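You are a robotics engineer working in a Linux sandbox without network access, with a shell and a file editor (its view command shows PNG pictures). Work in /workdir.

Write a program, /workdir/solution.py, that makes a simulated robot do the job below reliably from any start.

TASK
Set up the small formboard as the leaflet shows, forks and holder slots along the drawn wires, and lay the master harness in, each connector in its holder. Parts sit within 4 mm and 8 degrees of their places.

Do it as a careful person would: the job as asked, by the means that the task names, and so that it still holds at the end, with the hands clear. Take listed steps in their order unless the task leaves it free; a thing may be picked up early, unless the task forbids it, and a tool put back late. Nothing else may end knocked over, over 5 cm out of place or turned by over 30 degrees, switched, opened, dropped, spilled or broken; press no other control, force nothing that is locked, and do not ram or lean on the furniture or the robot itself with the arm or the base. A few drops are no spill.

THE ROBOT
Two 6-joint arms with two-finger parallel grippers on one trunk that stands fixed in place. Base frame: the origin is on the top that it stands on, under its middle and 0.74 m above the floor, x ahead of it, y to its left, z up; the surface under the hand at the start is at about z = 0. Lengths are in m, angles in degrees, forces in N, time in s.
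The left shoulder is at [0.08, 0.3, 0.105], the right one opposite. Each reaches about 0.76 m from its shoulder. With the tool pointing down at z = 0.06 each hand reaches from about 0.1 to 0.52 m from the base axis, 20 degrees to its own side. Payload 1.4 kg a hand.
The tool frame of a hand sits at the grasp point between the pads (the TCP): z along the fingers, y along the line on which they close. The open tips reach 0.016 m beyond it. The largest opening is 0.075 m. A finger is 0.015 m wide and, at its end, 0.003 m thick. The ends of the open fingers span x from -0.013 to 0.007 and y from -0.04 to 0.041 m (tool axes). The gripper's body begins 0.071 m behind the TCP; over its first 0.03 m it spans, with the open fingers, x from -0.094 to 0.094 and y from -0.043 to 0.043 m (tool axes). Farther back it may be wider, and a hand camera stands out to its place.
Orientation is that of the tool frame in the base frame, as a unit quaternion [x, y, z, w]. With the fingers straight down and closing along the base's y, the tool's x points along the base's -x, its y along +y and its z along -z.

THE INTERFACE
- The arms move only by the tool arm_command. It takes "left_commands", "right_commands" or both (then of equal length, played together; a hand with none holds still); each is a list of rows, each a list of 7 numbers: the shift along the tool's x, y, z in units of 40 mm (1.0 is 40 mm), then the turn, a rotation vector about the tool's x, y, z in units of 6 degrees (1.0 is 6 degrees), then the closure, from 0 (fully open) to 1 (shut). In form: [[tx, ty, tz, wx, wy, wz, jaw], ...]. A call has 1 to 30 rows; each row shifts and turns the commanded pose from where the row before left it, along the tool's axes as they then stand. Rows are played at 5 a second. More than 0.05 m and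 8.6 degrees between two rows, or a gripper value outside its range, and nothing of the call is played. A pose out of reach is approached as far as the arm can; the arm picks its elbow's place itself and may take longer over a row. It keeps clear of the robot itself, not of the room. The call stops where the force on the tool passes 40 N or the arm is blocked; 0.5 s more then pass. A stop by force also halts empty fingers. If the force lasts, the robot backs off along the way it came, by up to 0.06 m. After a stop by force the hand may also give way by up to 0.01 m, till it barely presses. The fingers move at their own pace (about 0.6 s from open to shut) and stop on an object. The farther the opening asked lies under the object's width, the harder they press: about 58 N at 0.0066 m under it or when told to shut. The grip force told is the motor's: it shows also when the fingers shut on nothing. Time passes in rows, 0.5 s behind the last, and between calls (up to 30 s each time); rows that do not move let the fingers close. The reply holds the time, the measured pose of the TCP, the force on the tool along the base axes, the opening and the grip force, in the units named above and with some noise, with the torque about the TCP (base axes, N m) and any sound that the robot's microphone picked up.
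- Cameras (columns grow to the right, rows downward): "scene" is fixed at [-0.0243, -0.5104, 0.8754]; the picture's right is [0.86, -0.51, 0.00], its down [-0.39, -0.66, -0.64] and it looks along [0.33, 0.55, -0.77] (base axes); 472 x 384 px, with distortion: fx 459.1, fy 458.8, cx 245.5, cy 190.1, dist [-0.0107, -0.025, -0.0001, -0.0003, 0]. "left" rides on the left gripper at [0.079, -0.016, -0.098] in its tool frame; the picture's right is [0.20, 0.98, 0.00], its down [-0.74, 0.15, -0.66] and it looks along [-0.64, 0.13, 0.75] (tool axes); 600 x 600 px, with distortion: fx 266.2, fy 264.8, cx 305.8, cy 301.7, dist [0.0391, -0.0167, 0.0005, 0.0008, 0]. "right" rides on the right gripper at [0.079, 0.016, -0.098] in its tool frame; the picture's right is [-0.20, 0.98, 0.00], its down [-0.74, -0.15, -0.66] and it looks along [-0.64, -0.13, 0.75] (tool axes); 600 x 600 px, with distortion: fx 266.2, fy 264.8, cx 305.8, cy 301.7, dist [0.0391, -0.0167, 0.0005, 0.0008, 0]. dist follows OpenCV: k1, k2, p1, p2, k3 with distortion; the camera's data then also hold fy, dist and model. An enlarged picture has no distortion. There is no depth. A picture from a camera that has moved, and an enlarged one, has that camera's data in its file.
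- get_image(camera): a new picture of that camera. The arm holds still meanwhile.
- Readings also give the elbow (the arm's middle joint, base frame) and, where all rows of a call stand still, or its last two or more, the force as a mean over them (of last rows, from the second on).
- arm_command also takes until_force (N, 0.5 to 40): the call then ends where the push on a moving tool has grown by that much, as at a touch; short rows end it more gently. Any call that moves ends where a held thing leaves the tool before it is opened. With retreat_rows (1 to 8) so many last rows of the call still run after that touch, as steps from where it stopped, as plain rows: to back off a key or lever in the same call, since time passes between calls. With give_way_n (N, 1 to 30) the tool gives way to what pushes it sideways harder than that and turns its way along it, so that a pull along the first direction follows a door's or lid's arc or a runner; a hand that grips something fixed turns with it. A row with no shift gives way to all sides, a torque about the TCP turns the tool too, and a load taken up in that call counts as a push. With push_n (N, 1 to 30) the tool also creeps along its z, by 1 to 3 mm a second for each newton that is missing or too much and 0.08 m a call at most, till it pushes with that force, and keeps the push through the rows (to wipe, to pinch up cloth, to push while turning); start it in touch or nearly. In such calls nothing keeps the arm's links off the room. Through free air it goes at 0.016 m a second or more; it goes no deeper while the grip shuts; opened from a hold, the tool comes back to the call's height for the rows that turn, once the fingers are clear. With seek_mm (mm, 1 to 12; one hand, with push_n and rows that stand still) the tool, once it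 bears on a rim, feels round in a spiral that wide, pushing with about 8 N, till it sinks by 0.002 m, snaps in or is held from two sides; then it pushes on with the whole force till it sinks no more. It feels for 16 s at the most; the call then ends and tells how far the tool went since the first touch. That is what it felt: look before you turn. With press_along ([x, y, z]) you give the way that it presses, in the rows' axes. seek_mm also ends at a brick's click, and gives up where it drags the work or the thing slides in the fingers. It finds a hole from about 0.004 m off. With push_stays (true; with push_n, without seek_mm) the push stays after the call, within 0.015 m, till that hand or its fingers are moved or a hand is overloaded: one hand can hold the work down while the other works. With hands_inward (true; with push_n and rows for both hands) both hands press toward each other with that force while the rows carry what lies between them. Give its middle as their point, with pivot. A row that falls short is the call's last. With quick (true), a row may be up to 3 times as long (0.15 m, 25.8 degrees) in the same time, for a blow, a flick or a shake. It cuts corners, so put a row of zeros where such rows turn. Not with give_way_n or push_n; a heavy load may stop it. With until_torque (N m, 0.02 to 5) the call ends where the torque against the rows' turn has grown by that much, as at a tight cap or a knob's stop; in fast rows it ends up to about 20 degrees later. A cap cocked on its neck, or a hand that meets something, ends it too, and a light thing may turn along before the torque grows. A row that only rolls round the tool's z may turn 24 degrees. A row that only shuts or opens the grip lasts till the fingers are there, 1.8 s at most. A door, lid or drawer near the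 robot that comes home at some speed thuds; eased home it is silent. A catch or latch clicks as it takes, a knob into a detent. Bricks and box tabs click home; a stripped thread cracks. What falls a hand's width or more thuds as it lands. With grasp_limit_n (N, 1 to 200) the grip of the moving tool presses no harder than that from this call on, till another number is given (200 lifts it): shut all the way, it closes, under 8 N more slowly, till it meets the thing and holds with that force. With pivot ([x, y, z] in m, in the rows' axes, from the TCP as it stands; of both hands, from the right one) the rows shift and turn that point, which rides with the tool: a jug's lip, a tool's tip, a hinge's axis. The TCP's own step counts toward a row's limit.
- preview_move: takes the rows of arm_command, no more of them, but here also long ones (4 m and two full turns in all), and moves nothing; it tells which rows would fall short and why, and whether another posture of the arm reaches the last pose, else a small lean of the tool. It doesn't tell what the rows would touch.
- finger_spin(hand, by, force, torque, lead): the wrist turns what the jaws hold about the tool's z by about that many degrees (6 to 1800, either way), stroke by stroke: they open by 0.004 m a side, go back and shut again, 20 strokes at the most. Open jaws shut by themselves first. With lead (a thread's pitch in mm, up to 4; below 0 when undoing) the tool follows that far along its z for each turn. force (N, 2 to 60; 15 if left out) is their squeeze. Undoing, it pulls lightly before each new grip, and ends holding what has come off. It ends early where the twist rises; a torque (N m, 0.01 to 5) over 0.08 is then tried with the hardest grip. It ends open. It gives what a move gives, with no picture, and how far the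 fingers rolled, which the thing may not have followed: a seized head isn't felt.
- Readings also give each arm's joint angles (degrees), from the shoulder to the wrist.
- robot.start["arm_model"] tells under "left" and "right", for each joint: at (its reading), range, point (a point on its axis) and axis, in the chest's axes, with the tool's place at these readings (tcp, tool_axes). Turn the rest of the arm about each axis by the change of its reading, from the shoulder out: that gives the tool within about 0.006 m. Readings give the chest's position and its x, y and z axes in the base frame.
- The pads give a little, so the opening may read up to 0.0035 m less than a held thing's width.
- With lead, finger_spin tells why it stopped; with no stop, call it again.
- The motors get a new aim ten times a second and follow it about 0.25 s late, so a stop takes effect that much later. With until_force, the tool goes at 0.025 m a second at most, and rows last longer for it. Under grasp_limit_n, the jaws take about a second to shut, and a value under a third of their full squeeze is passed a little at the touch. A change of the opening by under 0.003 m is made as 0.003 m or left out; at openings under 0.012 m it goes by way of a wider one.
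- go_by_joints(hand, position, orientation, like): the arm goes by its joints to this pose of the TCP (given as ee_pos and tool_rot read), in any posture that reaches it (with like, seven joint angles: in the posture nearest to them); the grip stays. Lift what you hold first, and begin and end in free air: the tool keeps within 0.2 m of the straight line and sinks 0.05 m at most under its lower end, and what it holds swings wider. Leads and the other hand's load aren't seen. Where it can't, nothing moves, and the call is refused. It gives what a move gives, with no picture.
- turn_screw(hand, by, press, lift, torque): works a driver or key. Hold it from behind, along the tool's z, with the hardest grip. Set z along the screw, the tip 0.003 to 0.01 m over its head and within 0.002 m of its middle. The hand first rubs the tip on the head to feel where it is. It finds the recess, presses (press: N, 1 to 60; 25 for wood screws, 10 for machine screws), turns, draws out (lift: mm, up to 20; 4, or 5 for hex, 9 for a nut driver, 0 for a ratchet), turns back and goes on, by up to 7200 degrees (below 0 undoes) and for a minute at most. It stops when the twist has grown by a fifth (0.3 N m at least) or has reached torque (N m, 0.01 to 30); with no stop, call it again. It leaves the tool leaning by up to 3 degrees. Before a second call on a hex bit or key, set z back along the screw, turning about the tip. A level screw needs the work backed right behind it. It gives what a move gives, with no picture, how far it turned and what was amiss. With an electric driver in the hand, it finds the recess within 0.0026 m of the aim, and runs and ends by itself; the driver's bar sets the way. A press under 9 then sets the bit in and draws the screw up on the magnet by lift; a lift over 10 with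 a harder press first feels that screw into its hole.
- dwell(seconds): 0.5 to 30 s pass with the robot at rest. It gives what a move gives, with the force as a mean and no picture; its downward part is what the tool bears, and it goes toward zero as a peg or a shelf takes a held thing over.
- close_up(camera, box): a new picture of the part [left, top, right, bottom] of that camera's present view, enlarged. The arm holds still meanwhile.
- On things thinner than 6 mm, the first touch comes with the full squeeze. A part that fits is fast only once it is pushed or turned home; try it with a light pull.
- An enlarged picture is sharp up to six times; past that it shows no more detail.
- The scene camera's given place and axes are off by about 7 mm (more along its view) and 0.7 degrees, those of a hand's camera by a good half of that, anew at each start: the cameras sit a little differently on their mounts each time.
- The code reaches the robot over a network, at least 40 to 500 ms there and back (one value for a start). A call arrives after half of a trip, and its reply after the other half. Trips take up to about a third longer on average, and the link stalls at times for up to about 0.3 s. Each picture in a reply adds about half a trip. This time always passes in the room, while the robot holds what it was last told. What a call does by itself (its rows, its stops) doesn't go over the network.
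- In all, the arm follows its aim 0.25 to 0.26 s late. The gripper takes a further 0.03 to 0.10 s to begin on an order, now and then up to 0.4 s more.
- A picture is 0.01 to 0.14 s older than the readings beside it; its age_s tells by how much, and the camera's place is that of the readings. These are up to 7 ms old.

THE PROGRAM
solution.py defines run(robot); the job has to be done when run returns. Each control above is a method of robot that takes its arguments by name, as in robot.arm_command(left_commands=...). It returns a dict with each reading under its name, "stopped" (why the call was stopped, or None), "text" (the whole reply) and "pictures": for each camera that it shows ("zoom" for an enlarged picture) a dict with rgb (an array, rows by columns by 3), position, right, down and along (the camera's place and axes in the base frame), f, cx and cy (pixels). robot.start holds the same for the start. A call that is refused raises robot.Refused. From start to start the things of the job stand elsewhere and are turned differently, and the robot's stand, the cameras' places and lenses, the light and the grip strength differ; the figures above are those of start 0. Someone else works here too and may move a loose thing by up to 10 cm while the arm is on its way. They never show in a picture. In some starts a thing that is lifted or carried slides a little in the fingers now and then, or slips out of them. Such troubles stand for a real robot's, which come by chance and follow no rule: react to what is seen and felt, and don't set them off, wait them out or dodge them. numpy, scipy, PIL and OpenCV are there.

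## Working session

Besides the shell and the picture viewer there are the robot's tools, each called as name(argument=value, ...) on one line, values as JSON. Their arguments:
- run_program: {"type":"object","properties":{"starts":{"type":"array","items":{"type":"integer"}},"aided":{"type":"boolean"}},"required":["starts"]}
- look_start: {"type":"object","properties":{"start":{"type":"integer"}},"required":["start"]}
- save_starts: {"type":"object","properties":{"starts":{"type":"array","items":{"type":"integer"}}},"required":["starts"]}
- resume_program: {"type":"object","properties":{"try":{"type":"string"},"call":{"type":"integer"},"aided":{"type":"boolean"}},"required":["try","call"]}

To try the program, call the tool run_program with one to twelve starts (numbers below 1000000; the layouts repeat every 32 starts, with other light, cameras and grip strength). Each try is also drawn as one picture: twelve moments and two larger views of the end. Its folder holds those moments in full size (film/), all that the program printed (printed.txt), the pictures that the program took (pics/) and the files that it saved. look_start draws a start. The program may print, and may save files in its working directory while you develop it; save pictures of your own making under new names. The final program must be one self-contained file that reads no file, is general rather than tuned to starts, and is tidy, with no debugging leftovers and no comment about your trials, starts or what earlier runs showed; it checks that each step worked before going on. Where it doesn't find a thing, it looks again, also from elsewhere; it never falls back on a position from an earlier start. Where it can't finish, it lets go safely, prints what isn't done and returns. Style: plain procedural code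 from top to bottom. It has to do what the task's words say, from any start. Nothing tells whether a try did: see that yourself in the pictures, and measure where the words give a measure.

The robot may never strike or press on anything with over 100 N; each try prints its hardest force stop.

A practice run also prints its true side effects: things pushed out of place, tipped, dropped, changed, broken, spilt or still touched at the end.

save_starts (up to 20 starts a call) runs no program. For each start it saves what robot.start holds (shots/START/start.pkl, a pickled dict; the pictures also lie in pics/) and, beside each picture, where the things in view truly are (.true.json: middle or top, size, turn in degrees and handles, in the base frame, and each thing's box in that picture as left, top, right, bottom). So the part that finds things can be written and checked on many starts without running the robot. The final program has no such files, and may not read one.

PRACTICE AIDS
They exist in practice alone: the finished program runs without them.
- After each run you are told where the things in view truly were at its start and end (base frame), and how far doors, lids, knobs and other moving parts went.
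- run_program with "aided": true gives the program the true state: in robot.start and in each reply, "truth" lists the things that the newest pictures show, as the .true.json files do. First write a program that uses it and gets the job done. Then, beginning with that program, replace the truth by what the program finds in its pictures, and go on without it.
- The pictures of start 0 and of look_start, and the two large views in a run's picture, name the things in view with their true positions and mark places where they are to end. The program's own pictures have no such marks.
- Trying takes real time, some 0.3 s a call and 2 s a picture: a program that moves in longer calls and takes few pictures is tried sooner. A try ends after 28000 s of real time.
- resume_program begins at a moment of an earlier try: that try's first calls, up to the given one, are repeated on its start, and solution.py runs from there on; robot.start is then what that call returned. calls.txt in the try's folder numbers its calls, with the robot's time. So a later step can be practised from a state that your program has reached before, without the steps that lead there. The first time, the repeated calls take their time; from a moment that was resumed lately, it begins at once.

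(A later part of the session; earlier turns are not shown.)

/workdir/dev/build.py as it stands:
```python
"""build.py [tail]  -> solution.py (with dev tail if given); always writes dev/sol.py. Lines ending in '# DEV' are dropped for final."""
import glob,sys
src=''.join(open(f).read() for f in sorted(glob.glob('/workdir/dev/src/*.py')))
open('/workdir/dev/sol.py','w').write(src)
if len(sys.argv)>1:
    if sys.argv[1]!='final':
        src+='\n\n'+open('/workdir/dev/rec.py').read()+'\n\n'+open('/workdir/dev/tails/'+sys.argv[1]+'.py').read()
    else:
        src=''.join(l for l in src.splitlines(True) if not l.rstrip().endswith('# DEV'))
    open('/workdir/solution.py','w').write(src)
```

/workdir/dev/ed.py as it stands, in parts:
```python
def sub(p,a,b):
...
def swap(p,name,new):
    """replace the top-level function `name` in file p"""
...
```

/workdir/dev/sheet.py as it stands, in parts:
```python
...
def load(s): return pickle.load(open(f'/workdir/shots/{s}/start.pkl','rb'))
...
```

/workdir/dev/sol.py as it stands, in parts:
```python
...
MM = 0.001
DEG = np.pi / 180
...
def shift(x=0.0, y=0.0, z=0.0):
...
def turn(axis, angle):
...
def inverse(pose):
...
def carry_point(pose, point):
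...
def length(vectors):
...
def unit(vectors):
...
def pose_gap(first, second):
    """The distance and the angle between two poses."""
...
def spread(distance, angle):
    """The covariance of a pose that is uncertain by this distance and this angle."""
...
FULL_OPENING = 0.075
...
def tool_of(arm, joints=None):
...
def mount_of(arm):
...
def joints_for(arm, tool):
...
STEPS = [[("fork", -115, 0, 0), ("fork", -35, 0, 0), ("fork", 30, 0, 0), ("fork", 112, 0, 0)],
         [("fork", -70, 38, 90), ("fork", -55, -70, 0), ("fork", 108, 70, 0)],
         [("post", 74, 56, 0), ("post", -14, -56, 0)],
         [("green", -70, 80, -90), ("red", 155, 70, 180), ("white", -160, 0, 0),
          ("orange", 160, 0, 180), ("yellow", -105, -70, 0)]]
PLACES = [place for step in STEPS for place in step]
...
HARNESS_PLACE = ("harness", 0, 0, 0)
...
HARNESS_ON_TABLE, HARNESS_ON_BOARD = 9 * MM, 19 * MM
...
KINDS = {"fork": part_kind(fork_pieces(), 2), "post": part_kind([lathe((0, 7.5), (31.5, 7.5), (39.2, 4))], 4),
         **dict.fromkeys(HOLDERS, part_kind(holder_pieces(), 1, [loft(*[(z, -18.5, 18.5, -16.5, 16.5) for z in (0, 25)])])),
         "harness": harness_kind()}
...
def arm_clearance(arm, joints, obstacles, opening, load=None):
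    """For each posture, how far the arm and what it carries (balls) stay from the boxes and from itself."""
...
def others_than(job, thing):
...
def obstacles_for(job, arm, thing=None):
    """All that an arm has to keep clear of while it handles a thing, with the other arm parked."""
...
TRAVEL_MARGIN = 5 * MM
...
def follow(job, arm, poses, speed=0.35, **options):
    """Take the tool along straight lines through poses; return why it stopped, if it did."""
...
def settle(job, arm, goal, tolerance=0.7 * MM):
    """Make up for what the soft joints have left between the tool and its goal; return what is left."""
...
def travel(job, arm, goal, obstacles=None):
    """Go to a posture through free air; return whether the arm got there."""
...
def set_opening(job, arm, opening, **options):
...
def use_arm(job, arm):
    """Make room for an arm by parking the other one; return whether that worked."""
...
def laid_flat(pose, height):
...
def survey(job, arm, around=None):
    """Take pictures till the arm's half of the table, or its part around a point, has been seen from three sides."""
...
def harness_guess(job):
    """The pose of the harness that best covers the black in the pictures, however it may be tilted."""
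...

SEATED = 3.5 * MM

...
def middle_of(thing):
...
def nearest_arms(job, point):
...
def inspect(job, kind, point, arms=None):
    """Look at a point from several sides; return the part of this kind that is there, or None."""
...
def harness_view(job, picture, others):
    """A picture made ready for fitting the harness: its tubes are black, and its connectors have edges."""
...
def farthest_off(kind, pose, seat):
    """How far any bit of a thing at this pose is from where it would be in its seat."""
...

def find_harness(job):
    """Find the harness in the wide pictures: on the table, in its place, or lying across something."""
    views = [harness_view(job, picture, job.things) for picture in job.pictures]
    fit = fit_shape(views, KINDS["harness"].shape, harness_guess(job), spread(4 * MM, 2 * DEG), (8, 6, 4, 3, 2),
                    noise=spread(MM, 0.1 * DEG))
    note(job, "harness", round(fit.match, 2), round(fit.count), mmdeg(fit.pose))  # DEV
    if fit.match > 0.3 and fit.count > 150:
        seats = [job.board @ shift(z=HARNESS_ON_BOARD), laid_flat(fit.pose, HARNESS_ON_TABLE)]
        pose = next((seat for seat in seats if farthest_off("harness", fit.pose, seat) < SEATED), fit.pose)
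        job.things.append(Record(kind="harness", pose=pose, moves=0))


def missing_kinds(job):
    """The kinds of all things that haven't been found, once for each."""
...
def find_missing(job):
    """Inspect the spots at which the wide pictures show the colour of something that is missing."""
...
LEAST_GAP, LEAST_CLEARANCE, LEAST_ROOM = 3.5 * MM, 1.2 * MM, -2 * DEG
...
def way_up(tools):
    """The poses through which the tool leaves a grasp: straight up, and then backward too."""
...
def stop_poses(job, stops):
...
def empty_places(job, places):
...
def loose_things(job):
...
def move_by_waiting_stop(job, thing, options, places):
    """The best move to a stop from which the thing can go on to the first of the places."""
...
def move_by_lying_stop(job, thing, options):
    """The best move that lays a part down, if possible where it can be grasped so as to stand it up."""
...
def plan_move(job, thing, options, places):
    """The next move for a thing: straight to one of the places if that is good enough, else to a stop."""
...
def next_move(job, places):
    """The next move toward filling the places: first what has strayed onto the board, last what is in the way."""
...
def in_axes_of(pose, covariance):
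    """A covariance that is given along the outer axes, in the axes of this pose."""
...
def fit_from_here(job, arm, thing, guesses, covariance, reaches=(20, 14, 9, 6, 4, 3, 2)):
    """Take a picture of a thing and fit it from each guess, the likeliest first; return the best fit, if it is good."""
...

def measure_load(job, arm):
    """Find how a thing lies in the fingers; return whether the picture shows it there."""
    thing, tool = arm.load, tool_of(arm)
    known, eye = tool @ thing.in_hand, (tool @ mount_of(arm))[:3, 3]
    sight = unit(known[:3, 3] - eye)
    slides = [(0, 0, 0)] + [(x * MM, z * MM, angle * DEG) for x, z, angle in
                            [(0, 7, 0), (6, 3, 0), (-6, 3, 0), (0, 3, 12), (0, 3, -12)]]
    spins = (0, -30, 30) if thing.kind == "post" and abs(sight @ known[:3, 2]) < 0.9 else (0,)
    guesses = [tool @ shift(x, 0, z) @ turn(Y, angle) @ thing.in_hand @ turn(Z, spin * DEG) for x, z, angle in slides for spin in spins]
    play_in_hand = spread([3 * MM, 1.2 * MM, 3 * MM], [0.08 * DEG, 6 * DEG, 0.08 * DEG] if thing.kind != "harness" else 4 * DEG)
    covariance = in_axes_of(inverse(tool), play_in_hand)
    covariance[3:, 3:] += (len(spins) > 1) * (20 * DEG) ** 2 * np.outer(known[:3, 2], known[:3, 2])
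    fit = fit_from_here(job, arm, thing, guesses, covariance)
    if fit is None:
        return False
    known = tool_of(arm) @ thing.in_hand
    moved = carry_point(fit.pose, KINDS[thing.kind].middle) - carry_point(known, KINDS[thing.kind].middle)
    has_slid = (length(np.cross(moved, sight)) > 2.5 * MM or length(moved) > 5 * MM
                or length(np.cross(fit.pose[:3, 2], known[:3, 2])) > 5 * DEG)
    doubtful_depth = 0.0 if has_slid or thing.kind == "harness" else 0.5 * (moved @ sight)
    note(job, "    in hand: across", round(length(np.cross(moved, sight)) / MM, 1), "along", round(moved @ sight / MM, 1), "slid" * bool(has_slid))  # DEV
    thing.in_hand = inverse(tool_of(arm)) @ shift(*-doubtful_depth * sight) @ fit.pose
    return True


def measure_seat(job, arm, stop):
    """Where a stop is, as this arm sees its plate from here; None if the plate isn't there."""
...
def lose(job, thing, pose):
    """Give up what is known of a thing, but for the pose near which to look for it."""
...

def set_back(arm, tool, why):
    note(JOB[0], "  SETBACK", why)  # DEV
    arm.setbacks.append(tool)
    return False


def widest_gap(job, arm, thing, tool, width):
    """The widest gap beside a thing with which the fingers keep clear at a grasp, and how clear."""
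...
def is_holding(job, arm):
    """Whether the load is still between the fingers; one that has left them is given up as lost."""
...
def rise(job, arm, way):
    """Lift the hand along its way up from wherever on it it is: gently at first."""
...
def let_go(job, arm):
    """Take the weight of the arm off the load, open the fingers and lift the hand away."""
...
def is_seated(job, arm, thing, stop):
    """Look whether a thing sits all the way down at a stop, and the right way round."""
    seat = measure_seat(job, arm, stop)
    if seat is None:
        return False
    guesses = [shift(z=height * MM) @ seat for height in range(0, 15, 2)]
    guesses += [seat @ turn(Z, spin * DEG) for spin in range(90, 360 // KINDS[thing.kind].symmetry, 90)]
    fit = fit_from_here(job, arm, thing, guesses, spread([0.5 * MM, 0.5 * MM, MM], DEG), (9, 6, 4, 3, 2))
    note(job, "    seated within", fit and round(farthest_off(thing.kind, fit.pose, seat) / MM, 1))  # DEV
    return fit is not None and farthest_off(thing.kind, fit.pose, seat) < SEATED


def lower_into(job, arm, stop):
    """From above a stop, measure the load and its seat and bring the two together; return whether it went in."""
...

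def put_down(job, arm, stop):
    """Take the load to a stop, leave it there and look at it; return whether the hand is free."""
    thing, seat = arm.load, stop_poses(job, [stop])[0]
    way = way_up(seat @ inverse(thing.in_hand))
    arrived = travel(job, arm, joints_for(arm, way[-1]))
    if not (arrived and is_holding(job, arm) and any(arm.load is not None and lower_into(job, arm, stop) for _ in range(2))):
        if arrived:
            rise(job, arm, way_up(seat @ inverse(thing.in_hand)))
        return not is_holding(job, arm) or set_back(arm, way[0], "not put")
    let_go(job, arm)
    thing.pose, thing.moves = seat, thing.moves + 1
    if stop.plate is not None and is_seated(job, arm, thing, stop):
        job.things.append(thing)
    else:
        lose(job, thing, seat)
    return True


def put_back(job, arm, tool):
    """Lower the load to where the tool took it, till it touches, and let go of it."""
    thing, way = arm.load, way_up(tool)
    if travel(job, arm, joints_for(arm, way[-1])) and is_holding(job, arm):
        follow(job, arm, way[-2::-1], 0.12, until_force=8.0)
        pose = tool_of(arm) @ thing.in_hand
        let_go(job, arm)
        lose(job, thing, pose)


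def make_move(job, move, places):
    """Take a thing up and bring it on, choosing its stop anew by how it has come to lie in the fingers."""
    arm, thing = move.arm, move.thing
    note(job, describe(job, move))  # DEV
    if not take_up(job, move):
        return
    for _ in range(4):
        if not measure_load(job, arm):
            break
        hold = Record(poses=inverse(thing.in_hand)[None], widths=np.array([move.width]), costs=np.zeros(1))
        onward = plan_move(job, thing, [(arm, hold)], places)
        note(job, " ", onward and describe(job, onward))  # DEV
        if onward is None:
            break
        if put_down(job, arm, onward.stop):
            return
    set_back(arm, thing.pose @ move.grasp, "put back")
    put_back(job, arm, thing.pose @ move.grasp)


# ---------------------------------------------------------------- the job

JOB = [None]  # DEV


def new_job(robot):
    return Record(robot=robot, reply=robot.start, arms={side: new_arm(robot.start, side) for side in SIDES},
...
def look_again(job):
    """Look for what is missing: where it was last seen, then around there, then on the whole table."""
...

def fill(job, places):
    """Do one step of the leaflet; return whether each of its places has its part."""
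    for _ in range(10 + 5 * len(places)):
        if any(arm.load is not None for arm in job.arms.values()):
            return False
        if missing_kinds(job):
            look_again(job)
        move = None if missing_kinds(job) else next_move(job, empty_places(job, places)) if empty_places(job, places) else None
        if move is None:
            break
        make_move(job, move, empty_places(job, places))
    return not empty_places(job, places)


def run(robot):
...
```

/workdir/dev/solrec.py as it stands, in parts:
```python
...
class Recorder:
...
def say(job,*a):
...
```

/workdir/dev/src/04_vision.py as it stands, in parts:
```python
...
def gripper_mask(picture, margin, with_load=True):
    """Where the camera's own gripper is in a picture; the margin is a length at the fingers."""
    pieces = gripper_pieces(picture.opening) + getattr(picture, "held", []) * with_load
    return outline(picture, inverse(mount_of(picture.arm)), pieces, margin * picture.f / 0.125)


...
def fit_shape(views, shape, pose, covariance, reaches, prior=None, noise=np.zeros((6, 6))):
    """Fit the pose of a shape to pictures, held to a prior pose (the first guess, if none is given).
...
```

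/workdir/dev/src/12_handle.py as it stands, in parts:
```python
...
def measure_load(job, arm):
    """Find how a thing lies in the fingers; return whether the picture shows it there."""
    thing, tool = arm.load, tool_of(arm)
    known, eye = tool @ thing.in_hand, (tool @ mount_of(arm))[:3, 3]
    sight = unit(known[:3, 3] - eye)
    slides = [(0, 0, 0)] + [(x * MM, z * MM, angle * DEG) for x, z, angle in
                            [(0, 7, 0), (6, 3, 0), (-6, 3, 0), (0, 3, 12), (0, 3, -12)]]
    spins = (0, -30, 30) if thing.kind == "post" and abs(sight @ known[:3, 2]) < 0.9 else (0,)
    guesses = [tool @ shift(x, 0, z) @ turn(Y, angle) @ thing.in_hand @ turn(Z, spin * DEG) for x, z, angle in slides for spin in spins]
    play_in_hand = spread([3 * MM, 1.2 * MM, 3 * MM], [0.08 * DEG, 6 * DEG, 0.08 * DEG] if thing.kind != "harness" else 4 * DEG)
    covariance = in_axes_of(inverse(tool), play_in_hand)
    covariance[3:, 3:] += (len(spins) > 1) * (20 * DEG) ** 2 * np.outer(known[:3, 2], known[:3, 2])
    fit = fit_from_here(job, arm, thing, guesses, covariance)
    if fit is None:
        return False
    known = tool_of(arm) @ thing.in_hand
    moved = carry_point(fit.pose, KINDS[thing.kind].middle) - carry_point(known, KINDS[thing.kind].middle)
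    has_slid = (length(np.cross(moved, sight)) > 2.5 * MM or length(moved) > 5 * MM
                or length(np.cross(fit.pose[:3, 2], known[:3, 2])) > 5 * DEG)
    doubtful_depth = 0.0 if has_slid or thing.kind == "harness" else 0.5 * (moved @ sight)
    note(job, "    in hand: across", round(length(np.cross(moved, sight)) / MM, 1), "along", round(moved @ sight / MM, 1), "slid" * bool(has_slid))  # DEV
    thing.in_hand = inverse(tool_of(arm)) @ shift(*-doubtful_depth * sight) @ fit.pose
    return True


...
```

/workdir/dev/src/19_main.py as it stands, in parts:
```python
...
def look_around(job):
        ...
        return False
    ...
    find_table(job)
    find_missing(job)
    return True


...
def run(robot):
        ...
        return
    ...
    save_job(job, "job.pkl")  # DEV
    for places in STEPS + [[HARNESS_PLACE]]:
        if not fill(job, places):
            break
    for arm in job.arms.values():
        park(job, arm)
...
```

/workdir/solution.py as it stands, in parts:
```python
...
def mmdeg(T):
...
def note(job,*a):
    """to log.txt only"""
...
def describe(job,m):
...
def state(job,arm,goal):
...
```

```bash
cd /workdir/dev && cat ed.py bench.py kview.py | head -150; ls ../runs | tail -20; df -h /workdir | tail -1
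```

```text
def sub(p,a,b):
    p='/workdir/dev/src/'+p; s=open(p).read(); assert s.count(a)==1,(p,a,s.count(a)); open(p,'w').write(s.replace(a,b))
def swap(p,name,new):
    """replace the top-level function `name` in file p"""
    import re
    p='/workdir/dev/src/'+p; s=open(p).read()
    m=re.search(r'^def '+name+r'\(.*?(?=^\S|\Z)',s.replace('\ndef '+name+'(','\ndef '+name+'(',1),re.S|re.M)
    i=s.index('def '+name+'('); j=i+1
    m=re.search(r'\n\n+(?=\S)|\Z',s[i:]); 
    while m.end()<len(s)-i and s[i+m.end()] in ' ': m=re.search(r'\n\n+(?=\S)|\Z',s[i:],m.end())
    tail=s[i+m.start():]
    open(p,'w').write(s[:i]+new.strip('\n')+(tail if tail.strip() else '\n'))
"""bench.py what runs... ; what in load, slide, seat, hover"""
import sys,copy
args=sys.argv[1:]; __name__='x'
exec(open('/workdir/dev/kview.py').read())
what=args[0]; verbose='-v' in args; runs=[os.path.basename(p) for a in args[1:] if a!='-v' for p in sorted(glob.glob('/workdir/runs/'+a))]
LAST=[None]; _ffh=fit_from_here
def fit_from_here(*a,**k):
    LAST[0]=_ffh(*a,**k); return LAST[0]
def note(job,*a): pass
def keep(job,name,**k): CUR.fit=k
rng=np.random.default_rng(0); rows=[]; ims=[]; labels=[]
def perr(kind,ref,pose):
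    d=inverse(ref)@pose; tip=carry_point(d,[0,0,-0.0143])-[0,0,-0.0143]; r=to_twist(d)[3:]/DEG
    if kind=='post': r[2]=(r[2]+45)%90-45
    return np.array([length(tip[:2])*1000,abs(tip[2])*1000,length(r[:2]),abs(r[2])])
for run in runs:
    ref=None
    for f in sorted(glob.glob(f'/workdir/runs/{run}/k/*_fit.pkl')):
        n=int(os.path.basename(f)[:4]); k=pickle.load(open(f,'rb')); job=k.job; job.robot=Record(n=n,t=0); arm=k.picture.arm; CUR=Record(fit=None); thing=k.thing
        take_picture=lambda *a,**kw:k.picture
        typ='load' if arm.load is not None else 'hover' if any(t is thing for t in job.things) else 'seat'
        if typ=='hover': ref=None
        if typ=='load' and ref is None: ref=thing.in_hand.copy()
        bad=False
        if what in('load','slide') and typ=='load':
            thing.in_hand=ref.copy(); ok=measure_load(job,arm); base=thing.in_hand.copy(); e=perr(thing.kind,ref,base)
            if what=='slide':
                a=rng.uniform(0,2*np.pi); s=rng.uniform(3,8)*MM
                thing.in_hand=shift(s*np.cos(a),0,-abs(s*np.sin(a)))@shift(z=0.008)@turn(Y,rng.uniform(-10,10)*DEG)@shift(z=-0.008)@ref
                ok=measure_load(job,arm); e=perr(thing.kind,base,thing.in_hand)
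            m=LAST[0].match if LAST[0] else 0; bad=not ok or e[0]>2.2 or e[1]>3.5 or e[2]>4 or e[3]>4
            rows.append((thing.kind,[*e,m,bad]))
        elif what in('seat','raised','turned') and typ=='seat' and thing.kind!='harness':
            seat=k.guesses[0]
            if what=='raised': seat=shift(z=-rng.uniform(5,14)*MM)@seat
            if what=='turned':
                if thing.kind in('post','harness'): continue
                seat=seat@turn(Z,(90 if thing.kind=='fork' else rng.choice([90,180,270]))*DEG)
            measure_seat=lambda *a:seat
            ok=is_seated(job,arm,thing,None); fit=LAST[0]; e=perr(thing.kind,k.guesses[0],fit.pose) if fit else np.zeros(4)
            bad=ok!=(what=='seat'); rows.append((thing.kind,[*e,fit.match if fit else 0,bad]))
        elif what=='hover' and typ=='hover':
            fit=fit_from_here(job,arm,thing,k.guesses,k.covariance); e=perr(thing.kind,k.pose,fit.pose) if fit else np.zeros(4)
            bad=fit is None or e[0]>1 or e[2]>2; rows.append((thing.kind,[*e,fit.match if fit else 0,bad]))
        else: continue
        if bad:
            print(run,n,thing.kind,np.round(rows[-1][1][:5],2),flush=True)
            sh=KINDS[thing.kind].shape; ims.append(draw_shape(k.picture,sh,CUR.fit['pose'],draw_shape(k.picture,sh,tool_of(arm)@ref if typ=='load' else k.guesses[0],col=(255,0,255)))); labels.append(f'{run} {n}')
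for kind in ['fork','post','white','holder','harness']:
    a=np.array([r for kk,r in rows if kk==kind or (kind=='holder' and kk in HOLDERS and kk!='white')],float)
    if len(a): print(kind,len(a),'bad',int(a[:,5].sum()),'med',np.median(a[:,:5],0).round(2),'p90',np.percentile(a[:,:4],90,axis=0).round(2),'match p5',np.percentile(a[:,4],5).round(2))
if ims: show(ims[:12],4,400,labels[:12],out=f'/workdir/dev/v/{what}.png')
exec(open('/workdir/dev/dbg.py').read())
def truth_at(R,n):
    return R.log[n-1][2].get('truth') or []
def kload(run,n): return pickle.load(open(glob.glob(f'/workdir/runs/{run}/k/{n:04d}_*.pkl')[0],'rb'))
def true_frame(job,y=None):
    """matrix from my frame to the true frame, by the board (true x 0.33, yaw -90)"""
    y=min((0.2,0.1,0.15,0.25,0.05,0.0,0.3),key=lambda v:abs(v-job.board[1,3])) if y is None else y
    return shift(0.33,y,0.026)@turn(Z,-90*DEG)@inverse(job.board)
if __name__=='__main__':
    ims=[];labels=[];Rs={}
    for a in sys.argv[1:]:
        if 'start' in a: run=a; R=Rs.setdefault(run,Replay('/workdir/runs/'+run)); continue
        n=int(a); k=kload(run,n); shape=KINDS[k.thing.kind].shape if hasattr(k,'thing') else (BOARD if k.plate=='board' else BLOCK)
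        im=draw_shape(k.picture,shape,k.guesses[0],col=(255,0,255)) if hasattr(k,'guesses') else None
        ims.append(draw_shape(k.picture,shape,k.pose,im))
        P=true_frame(k.job)@k.pose
        near=sorted(truth_at(R,n),key=lambda t:length(np.array(t['centre'])-P[:3,3]))[:1]
        labels.append(f"{n} tilt {np.degrees(np.arccos(k.pose[2,2])):.1f} "+''.join(f"true {t.get('tilt')} yaw {t['yaw']}/{heading(P)/DEG:.1f}" for t in near))
        print(labels[-1],near and near[0]['centre'],P[:3,3].round(4))
    show(ims,3,500,labels)
005_start12
006_start12
007_start10
007_start42
007_start74
008_start18
008_start19
008_start23
009_start10
009_start11
009_start14
009_start24
009_start5
009_start6
010_start1
010_start3
011_start1
011_start14
011_start3
011_start6
/dev/vda        252G  4.5G   77G   6% /
```

```bash
cd /workdir/dev && sed -i 's/\[0.08 \* DEG, 6 \* DEG, 0.08 \* DEG\]/[0.25 * DEG, 6 * DEG, 0.25 * DEG]/' src/12_handle.py && python3 build.py && (time python3 bench.py load '011_*' & time python3 bench.py slide '011_*'; wait) 2>&1 | grep -v '^$\|user\|sys'
```

```text
011_start1 413 post [0.29 0.96 5.07 0.69 0.6 ]
011_start14 330 fork [0. 0. 0. 0. 0.]
011_start14 330 fork [4.5  2.96 1.05 0.   0.  ]
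011_start3 335 fork [0.64 1.32 5.06 0.08 0.58]
011_start3 391 post [0. 0. 0. 0. 0.]
011_start3 474 post [1.89 4.35 1.28 0.66 0.7 ]
011_start3 673 harness [2.59 1.37 0.58 0.01 0.61]
011_start3 678 harness [1.28 3.6  0.99 0.29 0.61]
011_start14 590 white [2.94 2.27 6.73 0.03 0.37]
fork 67 bad 2 med [0.66 0.45 0.37 0.03 0.67] p90 [1.36 1.42 0.69 0.11] match p5 0.46
post 14 bad 2 med [0.66 0.34 0.69 0.71 0.64] p90 [1.45 2.42 1.21 1.22] match p5 0.24
white 8 bad 0 med [0.81 0.55 0.24 0.09 0.69] p90 [0.95 0.62 0.65 0.12] match p5 0.51
holder 34 bad 0 med [0.6  0.53 0.32 0.07 0.67] p90 [1.22 1.33 0.84 0.18] match p5 0.53
harness 6 bad 2 med [1.55 0.75 0.52 0.29 0.63] p90 [2.35 2.48 0.78 0.34] match p5 0.61
real	1m11.537s
011_start3 365 fork [4.02 0.39 2.48 0.01 0.67]
011_start3 391 post [0.27 1.31 7.12 3.11 0.35]
011_start3 678 harness [11.69 14.26  9.79  2.53  0.38]
011_start6 241 fork [2.47 2.01 0.02 0.01 0.73]
fork 67 bad 3 med [0.35 0.21 0.04 0.01 0.67] p90 [1.16 1.25 0.15 0.03] match p5 0.47
post 14 bad 2 med [0.35 0.18 0.36 0.05 0.64] p90 [1.65 1.94 3.74 2.29] match p5 0.38
white 8 bad 1 med [0.33 0.15 0.01 0.   0.69] p90 [1.75 2.13 2.12 0.05] match p5 0.45
holder 34 bad 0 med [0.37 0.28 0.02 0.   0.67] p90 [0.91 0.74 0.7  0.05] match p5 0.53
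harness 6 bad 1 med [0.4  0.5  0.24 0.05 0.61] p90 [6.65 7.66 5.08 1.37] match p5 0.43
real	2m18.107s
```

```bash
cd /workdir/dev && python3 bench.py load '011_start14' '011_start3' >/dev/null; grep -n '\[3\(2[5-9]\|3[0-9]\) ' ../runs/011_start14/log.txt; grep -n '\[39[0-9] ' ../runs/011_start3/log.txt
```

```text
111:[326 656s]   down off [0.4 1.8 2.6] ang 1.2 F [0.0, -2.5, 26.8] w 0.0302 
112:[327 657s]   shut off [-0.1  3.   3.2] ang 0.7 F [-1.7, -3.0, 26.6] w 0.0054 
113:[329 661s]   lifted off [ 2.4 -3.  -4.1] ang 2.2 F [-1.3, 0.2, -1.3] w 0.0061 
114:[330 661s]     fit [np.float64(0.07), np.float64(0.05), np.float64(0.05), np.float64(0.06), np.float64(0.07), np.float64(0.08)] 0.06 13 -221 [0.4, -6.4, 2.9, -0.4, 0.0, -0.1]
115:[330 661s]   SETBACK put back
116:[333 668s]   eased off [ 0.  -0.  -0.1] ang 0.0 F [-0.2, -0.1, 0.7] w 0.0061 
117:[334 669s]   opened 0.008 off [-0.   0.2 -0.5] ang 0.3 F [0.3, -1.1, 0.7] w 0.0302 
118:[336 673s]   LOST fork [ 0.349 -0.353  0.02 ]
176:[390 787s]   lifted off [-1.2 -0.2 -0. ] ang 0.2 F [-0.2, 0.3, -1.7] w 0.0137 
177:[391 787s]     fit [np.float64(0.35), np.float64(0.35), np.float64(0.34), np.float64(0.43), np.float64(0.46), np.float64(0.4), np.float64(0.09), np.float64(0.07), np.float64(0.08), np.float64(0.27), np.float64(0.27), np.float64(0.27), np.float64(0.15), np.float64(0.15), np.float64(0.12), np.float64(0.36), np.float64(0.31), np.float64(0.37)] 0.46 57 133 [-4.6, 0.8, -10.1, 1.9, 0.7, -3.0]
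178:[391 787s]     in hand: across 2.6 along 10.2 slid
179:[391 787s]   post [0.13  0.102 0.014] t0 l w15 tool -2>-2 -> board [-14 -56] 180 c0.0
180:[394 793s]     plate 0.95 581 [0.2, -1.2, 1.3, -0.1, 0.1, 0.1]
181:[395 793s]     fit [np.float64(0.46), np.float64(0.47), np.float64(0.44), np.float64(0.34), np.float64(0.38), np.float64(0.39), np.float64(0.3), np.float64(0.22), np.float64(0.25), np.float64(0.46), np.float64(0.43), np.float64(0.39), np.float64(0.32), np.float64(0.3), np.float64(0.28), np.float64(0.46), np.float64(0.46), np.float64(0.44)] 0.46 57 163 [-2.0, 0.7, -1.6, 0.7, 4.4, -29.5]
182:[395 793s]     in hand: across 0.3 along 1.9 
183:[399 803s]   entry off [-0.7  0.4  0.4] ang 0.1 F [1.7, -1.8, 0.7] w 0.0137 
```

View /workdir/dev/v/load.png

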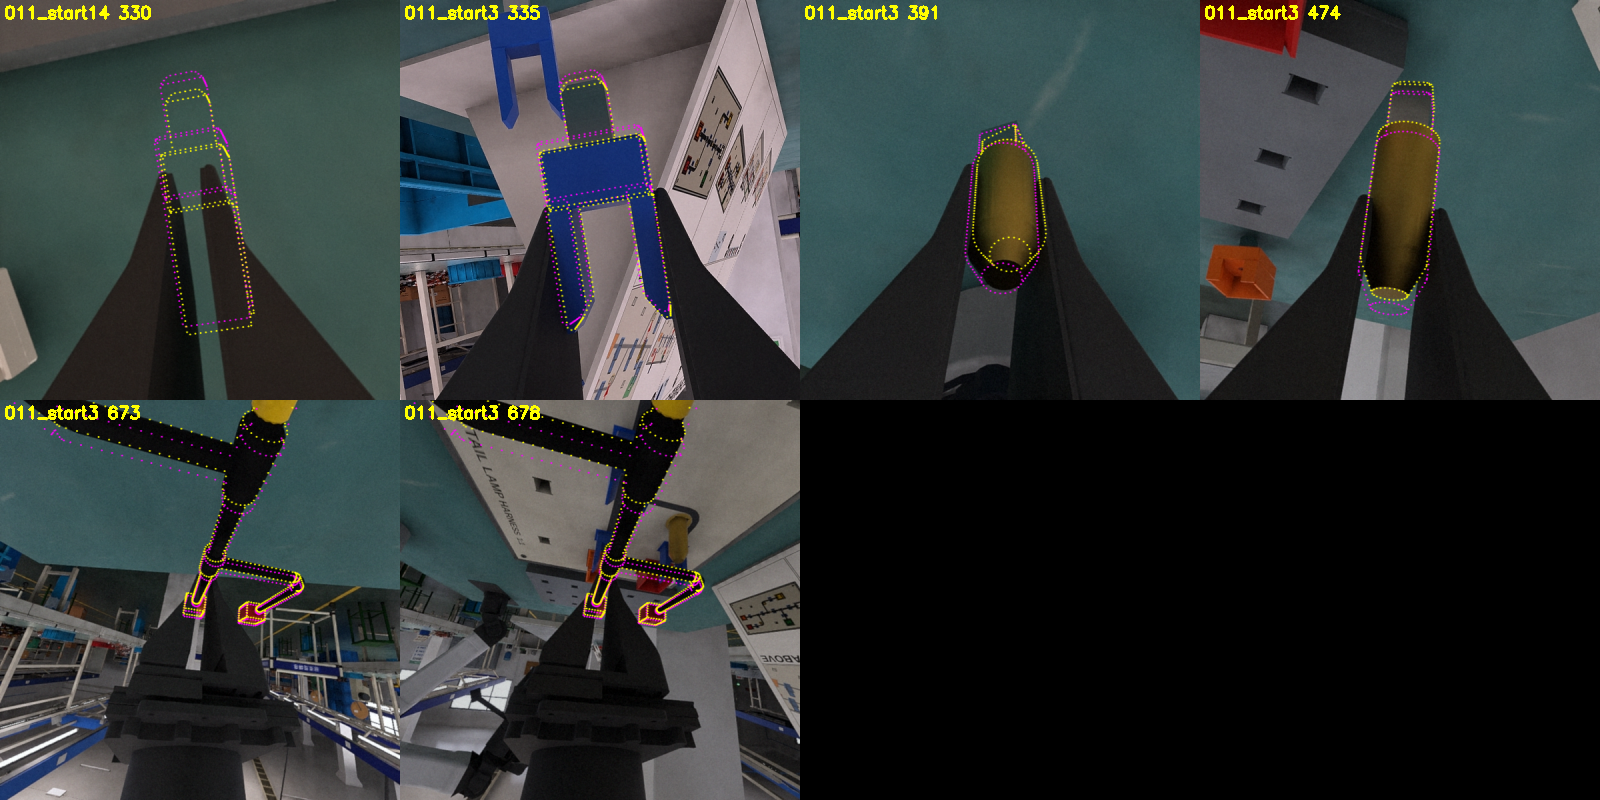

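```bash
cd /workdir/dev && cat > e1.py <<'EOF'
from ed import *
swap('12_handle.py','measure_load','''
def measure_load(job, arm):
    """Find how a thing lies in the fingers; where the picture doesn't tell, that stays as it was."""
    thing, tool = arm.load, tool_of(arm)
    known, eye = tool @ thing.in_hand, (tool @ mount_of(arm))[:3, 3]
    sight = unit(known[:3, 3] - eye)
    slides = [(0, 0, 0), (0, 7, 0), (6, 3, 0), (-6, 3, 0), (0, 3, 12), (0, 3, -12)]
    spins = (0, -30, 30) if thing.kind == "post" and abs(sight @ known[:3, 2]) < 0.9 else (0,)
    guesses = [tool @ shift(x * MM, 0, z * MM) @ turn(Y, angle * DEG) @ thing.in_hand @ turn(Z, spin * DEG)
               for x, z, angle in slides for spin in spins]
    turning = np.array([4, 4, 4] if thing.kind == "harness" else [0.25, 6, 0.25]) * DEG
    covariance = in_axes_of(inverse(tool), spread([3 * MM, 1.2 * MM, 3 * MM], turning))
    covariance[3:, 3:] += (len(spins) > 1) * (20 * DEG) ** 2 * np.outer(known[:3, 2], known[:3, 2])
    fit = fit_from_here(job, arm, thing, guesses, covariance)
    if fit is None:
        note(job, "    in hand: UNSEEN")  # DEV
        return
    known = tool_of(arm) @ thing.in_hand
    moved = carry_point(fit.pose, KINDS[thing.kind].middle) - carry_point(known, KINDS[thing.kind].middle)
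    has_slid = (length(np.cross(moved, sight)) > 2.5 * MM or length(moved) > 5 * MM
                or length(np.cross(fit.pose[:3, 2], known[:3, 2])) > 5 * DEG)
    doubtful_depth = 0.0 if has_slid or thing.kind == "harness" else 0.5 * (moved @ sight)
    note(job, "    in hand: across", round(length(np.cross(moved, sight)) / MM, 1), "along", round(moved @ sight / MM, 1), "slid" * bool(has_slid))  # DEV
    thing.in_hand = inverse(tool_of(arm)) @ shift(*-doubtful_depth * sight) @ fit.pose
''')
swap('12_handle.py','take_up','''
def present_pose(job, arm, thing):
    """The pose of a thing as this arm sees it from here, or None if it isn't where it was."""
    fit = fit_from_here(job, arm, thing, [thing.pose], spread([3 * MM, 3 * MM, 0.8 * MM], np.array([1.5, 1.5, 4]) * DEG))
    return None if fit is None else fit.pose


def close_in(job, arm, thing, way, width):
    """Go down around a thing, making sure that it is still there, and shut the fingers; return whether they have it."""
    if follow(job, arm, way[-2:1:-1], 0.3) or settle(job, arm, way[2]) > 4 * MM:
        note(job, "  blocked above", state(job, arm, way[2]))  # DEV
        return False
    pose = present_pose(job, arm, thing)
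    note(job, "  above", state(job, arm, way[2]), pose is not None and round(pose_gap(pose, thing.pose)[0] / MM, 1))  # DEV
    if pose is None or pose_gap(pose, thing.pose)[0] > 5 * MM:
        return False
    if follow(job, arm, way[:1], 0.15) or settle(job, arm, way[0]) > 4 * MM:
        note(job, "  blocked", state(job, arm, way[0]))  # DEV
        return False
    note(job, "  down", state(job, arm, way[0]))  # DEV
    opening, arm.load = arm.opening, thing
    is_caught = -4.5 * MM < set_opening(job, arm, width) - width < 3 * MM
    note(job, "  shut", state(job, arm, way[0]))  # DEV
    if not is_caught:
        arm.load = None
        set_opening(job, arm, opening)
    return is_caught


def take_up(job, move):
    """Look at a thing from above, grasp it and lift it; return whether it is in the hand."""
    arm, thing = move.arm, move.thing
    way = way_up(thing.pose @ move.grasp)
    above = joints_for(arm, way[-1])
    is_roomy = arm_clearance(arm, above[None], obstacles_for(job, arm), FULL_OPENING)[0] > TRAVEL_MARGIN
    if not use_arm(job, arm):
        return False
    arm.opening = FULL_OPENING if is_roomy else move.width + 2 * LEAST_GAP
    if not travel(job, arm, above):
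        return False
    pose = present_pose(job, arm, thing)
    if pose is None:
        lose(job, thing, thing.pose)
        return False
    thing.pose, thing.in_hand, way = pose, inverse(move.grasp), way_up(pose @ move.grasp)
    gap, clearance = widest_gap(job, arm, thing, way[0], move.width)
    note(job, "  gap", gap, round(clearance * 1000, 1))  # DEV
    if clearance < 0:
        return False
    set_opening(job, arm, move.width + 2 * gap)
    if close_in(job, arm, thing, way, move.width):
        job.things = others_than(job, thing)
    else:
        lose(job, thing, thing.pose)
    rise(job, arm, way)
    note(job, "  lifted", state(job, arm, way[-1]))  # DEV
    return is_holding(job, arm)
''')
sub('12_handle.py','''def set_back(arm, tool, why):
    note(JOB[0], "  SETBACK", why)  # DEV
    arm.setbacks.append(tool)
    return False


''','')
sub('12_handle.py','''    seat = measure_seat(job, arm, stop)
    if seat is None or not measure_load(job, arm):
        return False
    goal =''','''    seat = measure_seat(job, arm, stop)
    if seat is None:
        return False
    measure_load(job, arm)
    goal =''')
swap('12_handle.py','put_down','''
def put_down(job, arm, stop):
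    """Take the load to a stop, leave it there and look at it; return whether it was left there."""
    thing, seat = arm.load, stop_poses(job, [stop])[0]
    arrived = travel(job, arm, joints_for(arm, way_up(seat @ inverse(thing.in_hand))[-1]))
    if not is_holding(job, arm) or not arrived:
        return False
    for _ in range(2):
        if lower_into(job, arm, stop):
            let_go(job, arm)
            thing.pose, thing.moves = seat, thing.moves + 1
            if stop.plate is not None and thing.kind != "harness" and is_seated(job, arm, thing, stop):
                job.things.append(thing)
            else:
                lose(job, thing, seat)
            return True
        if not is_holding(job, arm):
            break
    rise(job, arm, way_up(seat @ inverse(thing.in_hand)))
    return False
''')
swap('12_handle.py','put_back','''
def lay_down(job, arm, tool):
    """Lower the load toward a pose of the tool till it touches, and let go of it."""
    thing, way = arm.load, way_up(tool)
    arrived = travel(job, arm, joints_for(arm, way[-1]))
    if is_holding(job, arm) and arrived:
        follow(job, arm, [*way[-2:0:-1], shift(z=-MM) @ tool], 0.12, until_force=8.0)
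    if is_holding(job, arm) and arrived:
        pose = tool_of(arm) @ thing.in_hand
        let_go(job, arm)
        lose(job, thing, pose)


def put_back(job, arm, width):
    """Leave the load where it was taken from or, failing that, on a free spot of the table."""
    thing = arm.load
    lay_down(job, arm, thing.pose @ inverse(thing.in_hand))
    for _ in range(3):
        if not is_holding(job, arm):
            return
        options = present_hold(arm, width)
        move = (move_by_waiting_stop(job, thing, options, []) if thing.kind == "harness"
                else move_by_lying_stop(job, thing, options))
        if move is not None:
            arm.setbacks.append(stop_poses(job, [move.stop])[0] @ move.grasp)
            lay_down(job, arm, arm.setbacks[-1])


def present_hold(arm, width):
    return [(arm, Record(poses=inverse(arm.load.in_hand)[None], widths=np.array([width]), costs=np.zeros(1)))]
''')
swap('12_handle.py','make_move','''
def make_move(job, move, places):
    """Take a thing up and bring it on, choosing its stop anew by how it has come to lie in the fingers.

    Each pose of the tool at which something fails is kept as a setback, which later plans avoid.
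    """
    arm, thing = move.arm, move.thing
    note(job, describe(job, move))  # DEV
    if not take_up(job, move):
        note(job, "  SETBACK not taken")  # DEV
        arm.setbacks.append(thing.pose @ move.grasp)
        return
    for _ in range(4):
        measure_load(job, arm)
        onward = plan_move(job, thing, present_hold(arm, move.width), places)
        note(job, " ", onward and describe(job, onward))  # DEV
        if onward is None:
            break
        if put_down(job, arm, onward.stop) or not is_holding(job, arm):
            return
        note(job, "  SETBACK not put")  # DEV
        arm.setbacks.append(stop_poses(job, [onward.stop])[0] @ onward.grasp)
    note(job, "  SETBACK put back")  # DEV
    arm.setbacks.append(thing.pose @ move.grasp)
    put_back(job, arm, move.width)
''')
swap('10_inspect.py','find_harness','''
def find_harness(job):
    """Find the harness in the wide pictures: on the table, in its place, or lying across something."""
    views, seat = [harness_view(job, picture, job.things) for picture in job.pictures], job.board @ shift(z=HARNESS_ON_BOARD)
    fits = [fit_shape(views, KINDS["harness"].shape, guess, spread(4 * MM, 2 * DEG), (8, 6, 4, 3, 2), noise=spread(MM, 0.1 * DEG))
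            for guess in [harness_guess(job)] + [seat] * (not empty_places(job, PLACES))]
    fit = max(fits, key=lambda fit: fit.count)
    note(job, "harness", [(round(f.match, 2), round(f.count)) for f in fits], mmdeg(fit.pose), round(farthest_off("harness", fit.pose, seat) / MM, 1))  # DEV
    if fit.match > 0.3 and fit.count > 150:
        rests = [(seat, HARNESS_SEATED), (laid_flat(fit.pose, HARNESS_ON_TABLE), SEATED)]
        pose = next((rest for rest, slack in rests if farthest_off("harness", fit.pose, rest) < slack), fit.pose)
        job.things.append(Record(kind="harness", pose=pose, moves=0))
''')
sub('10_inspect.py','SEATED = 3.5 * MM','SEATED, HARNESS_SEATED = 3.5 * MM, 6 * MM')
swap('19_main.py','fill','''
def fill(job, places):
    """Do one step of the leaflet; return whether each of its places has its part."""
    for _ in range(10 + 5 * len(places)):
        if missing_kinds(job):
            look_again(job)
        move = next_move(job, empty_places(job, places)) if empty_places(job, places) else None
        if move is None:
            break
        make_move(job, move, empty_places(job, places))
        if move.arm.load is not None:
            break
    return not empty_places(job, places)
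''')
sub('04_vision.py','getattr(picture, "held", [])','picture.held')
EOF
python3 e1.py && python3 build.py t2 && python3 -c "
import ast;ast.parse(open('/workdir/solution.py').read())" && grep -n "set_back" src/*.py; python3 -m pyflakes sol.py 2>&1 | grep -v "note\|keep\|mmdeg\|state\|describe" | head
```

```text
python3.13: No module named pyflakes
```

```bash
cd /workdir/dev && cat > e2.py <<'EOF'
from ed import *
swap('19_main.py','look_again','''
def search(job, around=None):
    """Take new pictures of the table, or of its part around a point, for as long as something is missing."""
    for _ in range(1 if around is not None else 2):
        if missing_kinds(job):
            note(job, "SEARCH", missing_kinds(job), around)  # DEV
            job.pictures = []
            for arm in job.arms.values() if around is None else nearest_arms(job, around):
                survey(job, arm, around)
            find_missing(job)


def find_lost(job):
    """Look for what has been lost from sight: where it was last, then around there, then everywhere."""
    while job.lost:
        thing, known = job.lost.pop(), list(job.things)
        if thing.kind == "harness" or inspect(job, thing.kind, middle_of(thing)) is None:
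            search(job, middle_of(thing))
            search(job)
        for found in job.things[len(known):]:
            found.moves = thing.moves
''')
swap('19_main.py','fill','''
def next_places(job):
    """The empty places of the first step that isn't done."""
    return next(filter(None, (empty_places(job, places) for places in STEPS + [[HARNESS_PLACE]])), [])


def work(job):
    """Make one move after another. Where there is none, find all loose things anew before giving up."""
    dead_ends = 0
    for _ in range(70):
        places = next_places(job)
        if not places or dead_ends > 3 or any(arm.load is not None for arm in job.arms.values()):
            return
        move = next_move(job, places)
        if move is None:
            note(job, "STUCK")  # DEV
            dead_ends += 1
            for thing in loose_things(job):
                job.things = others_than(job, thing)
            search(job)
        else:
            make_move(job, move, places)
            find_lost(job)
''')
sub('19_main.py','''    for places in STEPS + [[HARNESS_PLACE]]:
        if not fill(job, places):
            break
''','''    work(job)
''')
sub('19_main.py','''    find_missing(job)
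    return True''','''    find_missing(job)
    search(job)
    return True''')
sub('19_main.py','job.lost.pop(), list(job.things)','job.lost.pop(), len(job.things)')
sub('19_main.py','job.things[len(known):]','job.things[known:]')
EOF
python3 e2.py && cat > tails/t2.py <<'EOF'
_run=run
def run(robot):
    try: _run(Recorder(robot))
    except Exception: traceback.print_exc(file=sys.stdout)
    job=JOB[0]; log=open('log.txt').read() if os.path.exists('log.txt') else ''
    say(job,'end cpu',round(time.process_time()),{k:log.count(k) for k in ('LOST','SETBACK','SEARCH','STUCK','UNSEEN','slid','seek_mm')})
EOF
python3 build.py t2 && cat src/19_main.py
```

```text
# ---------------------------------------------------------------- the job

JOB = [None]  # DEV


def new_job(robot):
    return Record(robot=robot, reply=robot.start, arms={side: new_arm(robot.start, side) for side in SIDES},
                  random=np.random.default_rng(0), board=None, block=None, leaflet=None, table=None,
                  things=[], lost=[], sightings=[], pictures=[])


def find_fixtures(job):
    if job.block is None:
        find_block(job)
    if job.leaflet is None:
        find_leaflet(job)


def look_around(job):
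    """Calibrate the arms and find everything on the table; return whether the board was found."""
    if not all(calibrate_arm(job, arm) for arm in job.arms.values()):
        return False
    find_fixtures(job)
    for side in SIDES[::-1]:
        survey(job, job.arms[side])
    find_fixtures(job)
    find_table(job)
    find_missing(job)
    search(job)
    return True


def search(job, around=None):
    """Take new pictures of the table, or of its part around a point, for as long as something is missing."""
    for _ in range(1 if around is not None else 2):
        if missing_kinds(job):
            note(job, "SEARCH", missing_kinds(job), around)  # DEV
            job.pictures = []
            for arm in job.arms.values() if around is None else nearest_arms(job, around):
                survey(job, arm, around)
            find_missing(job)


def find_lost(job):
    """Look for what has been lost from sight: where it was last, then around there, then everywhere."""
    while job.lost:
        thing, known = job.lost.pop(), len(job.things)
        if thing.kind == "harness" or inspect(job, thing.kind, middle_of(thing)) is None:
            search(job, middle_of(thing))
            search(job)
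        for found in job.things[known:]:
            found.moves = thing.moves


def next_places(job):
    """The empty places of the first step that isn't done."""
    return next(filter(None, (empty_places(job, places) for places in STEPS + [[HARNESS_PLACE]])), [])


def work(job):
    """Make one move after another. Where there is none, find all loose things anew before giving up."""
    dead_ends = 0
    for _ in range(70):
        places = next_places(job)
        if not places or dead_ends > 3 or any(arm.load is not None for arm in job.arms.values()):
            return
        move = next_move(job, places)
        if move is None:
            note(job, "STUCK")  # DEV
            dead_ends += 1
            for thing in loose_things(job):
                job.things = others_than(job, thing)
            search(job)
        else:
            make_move(job, move, places)
            find_lost(job)


def run(robot):
    job = new_job(robot)
    JOB[0] = job  # DEV
    if not look_around(job):
        print("Nothing is done: the board wasn't found.")
        return
    say(job, "missing", missing_kinds(job), time.process_time())  # DEV
    save_job(job, "job.pkl")  # DEV
    work(job)
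    for arm in job.arms.values():
        park(job, arm)
    undone = [place[0] for place in empty_places(job, PLACES + [HARNESS_PLACE])]
    print("Not in place: " + ", ".join(undone) if undone else "The formboard is set up and the harness is laid in.")
```

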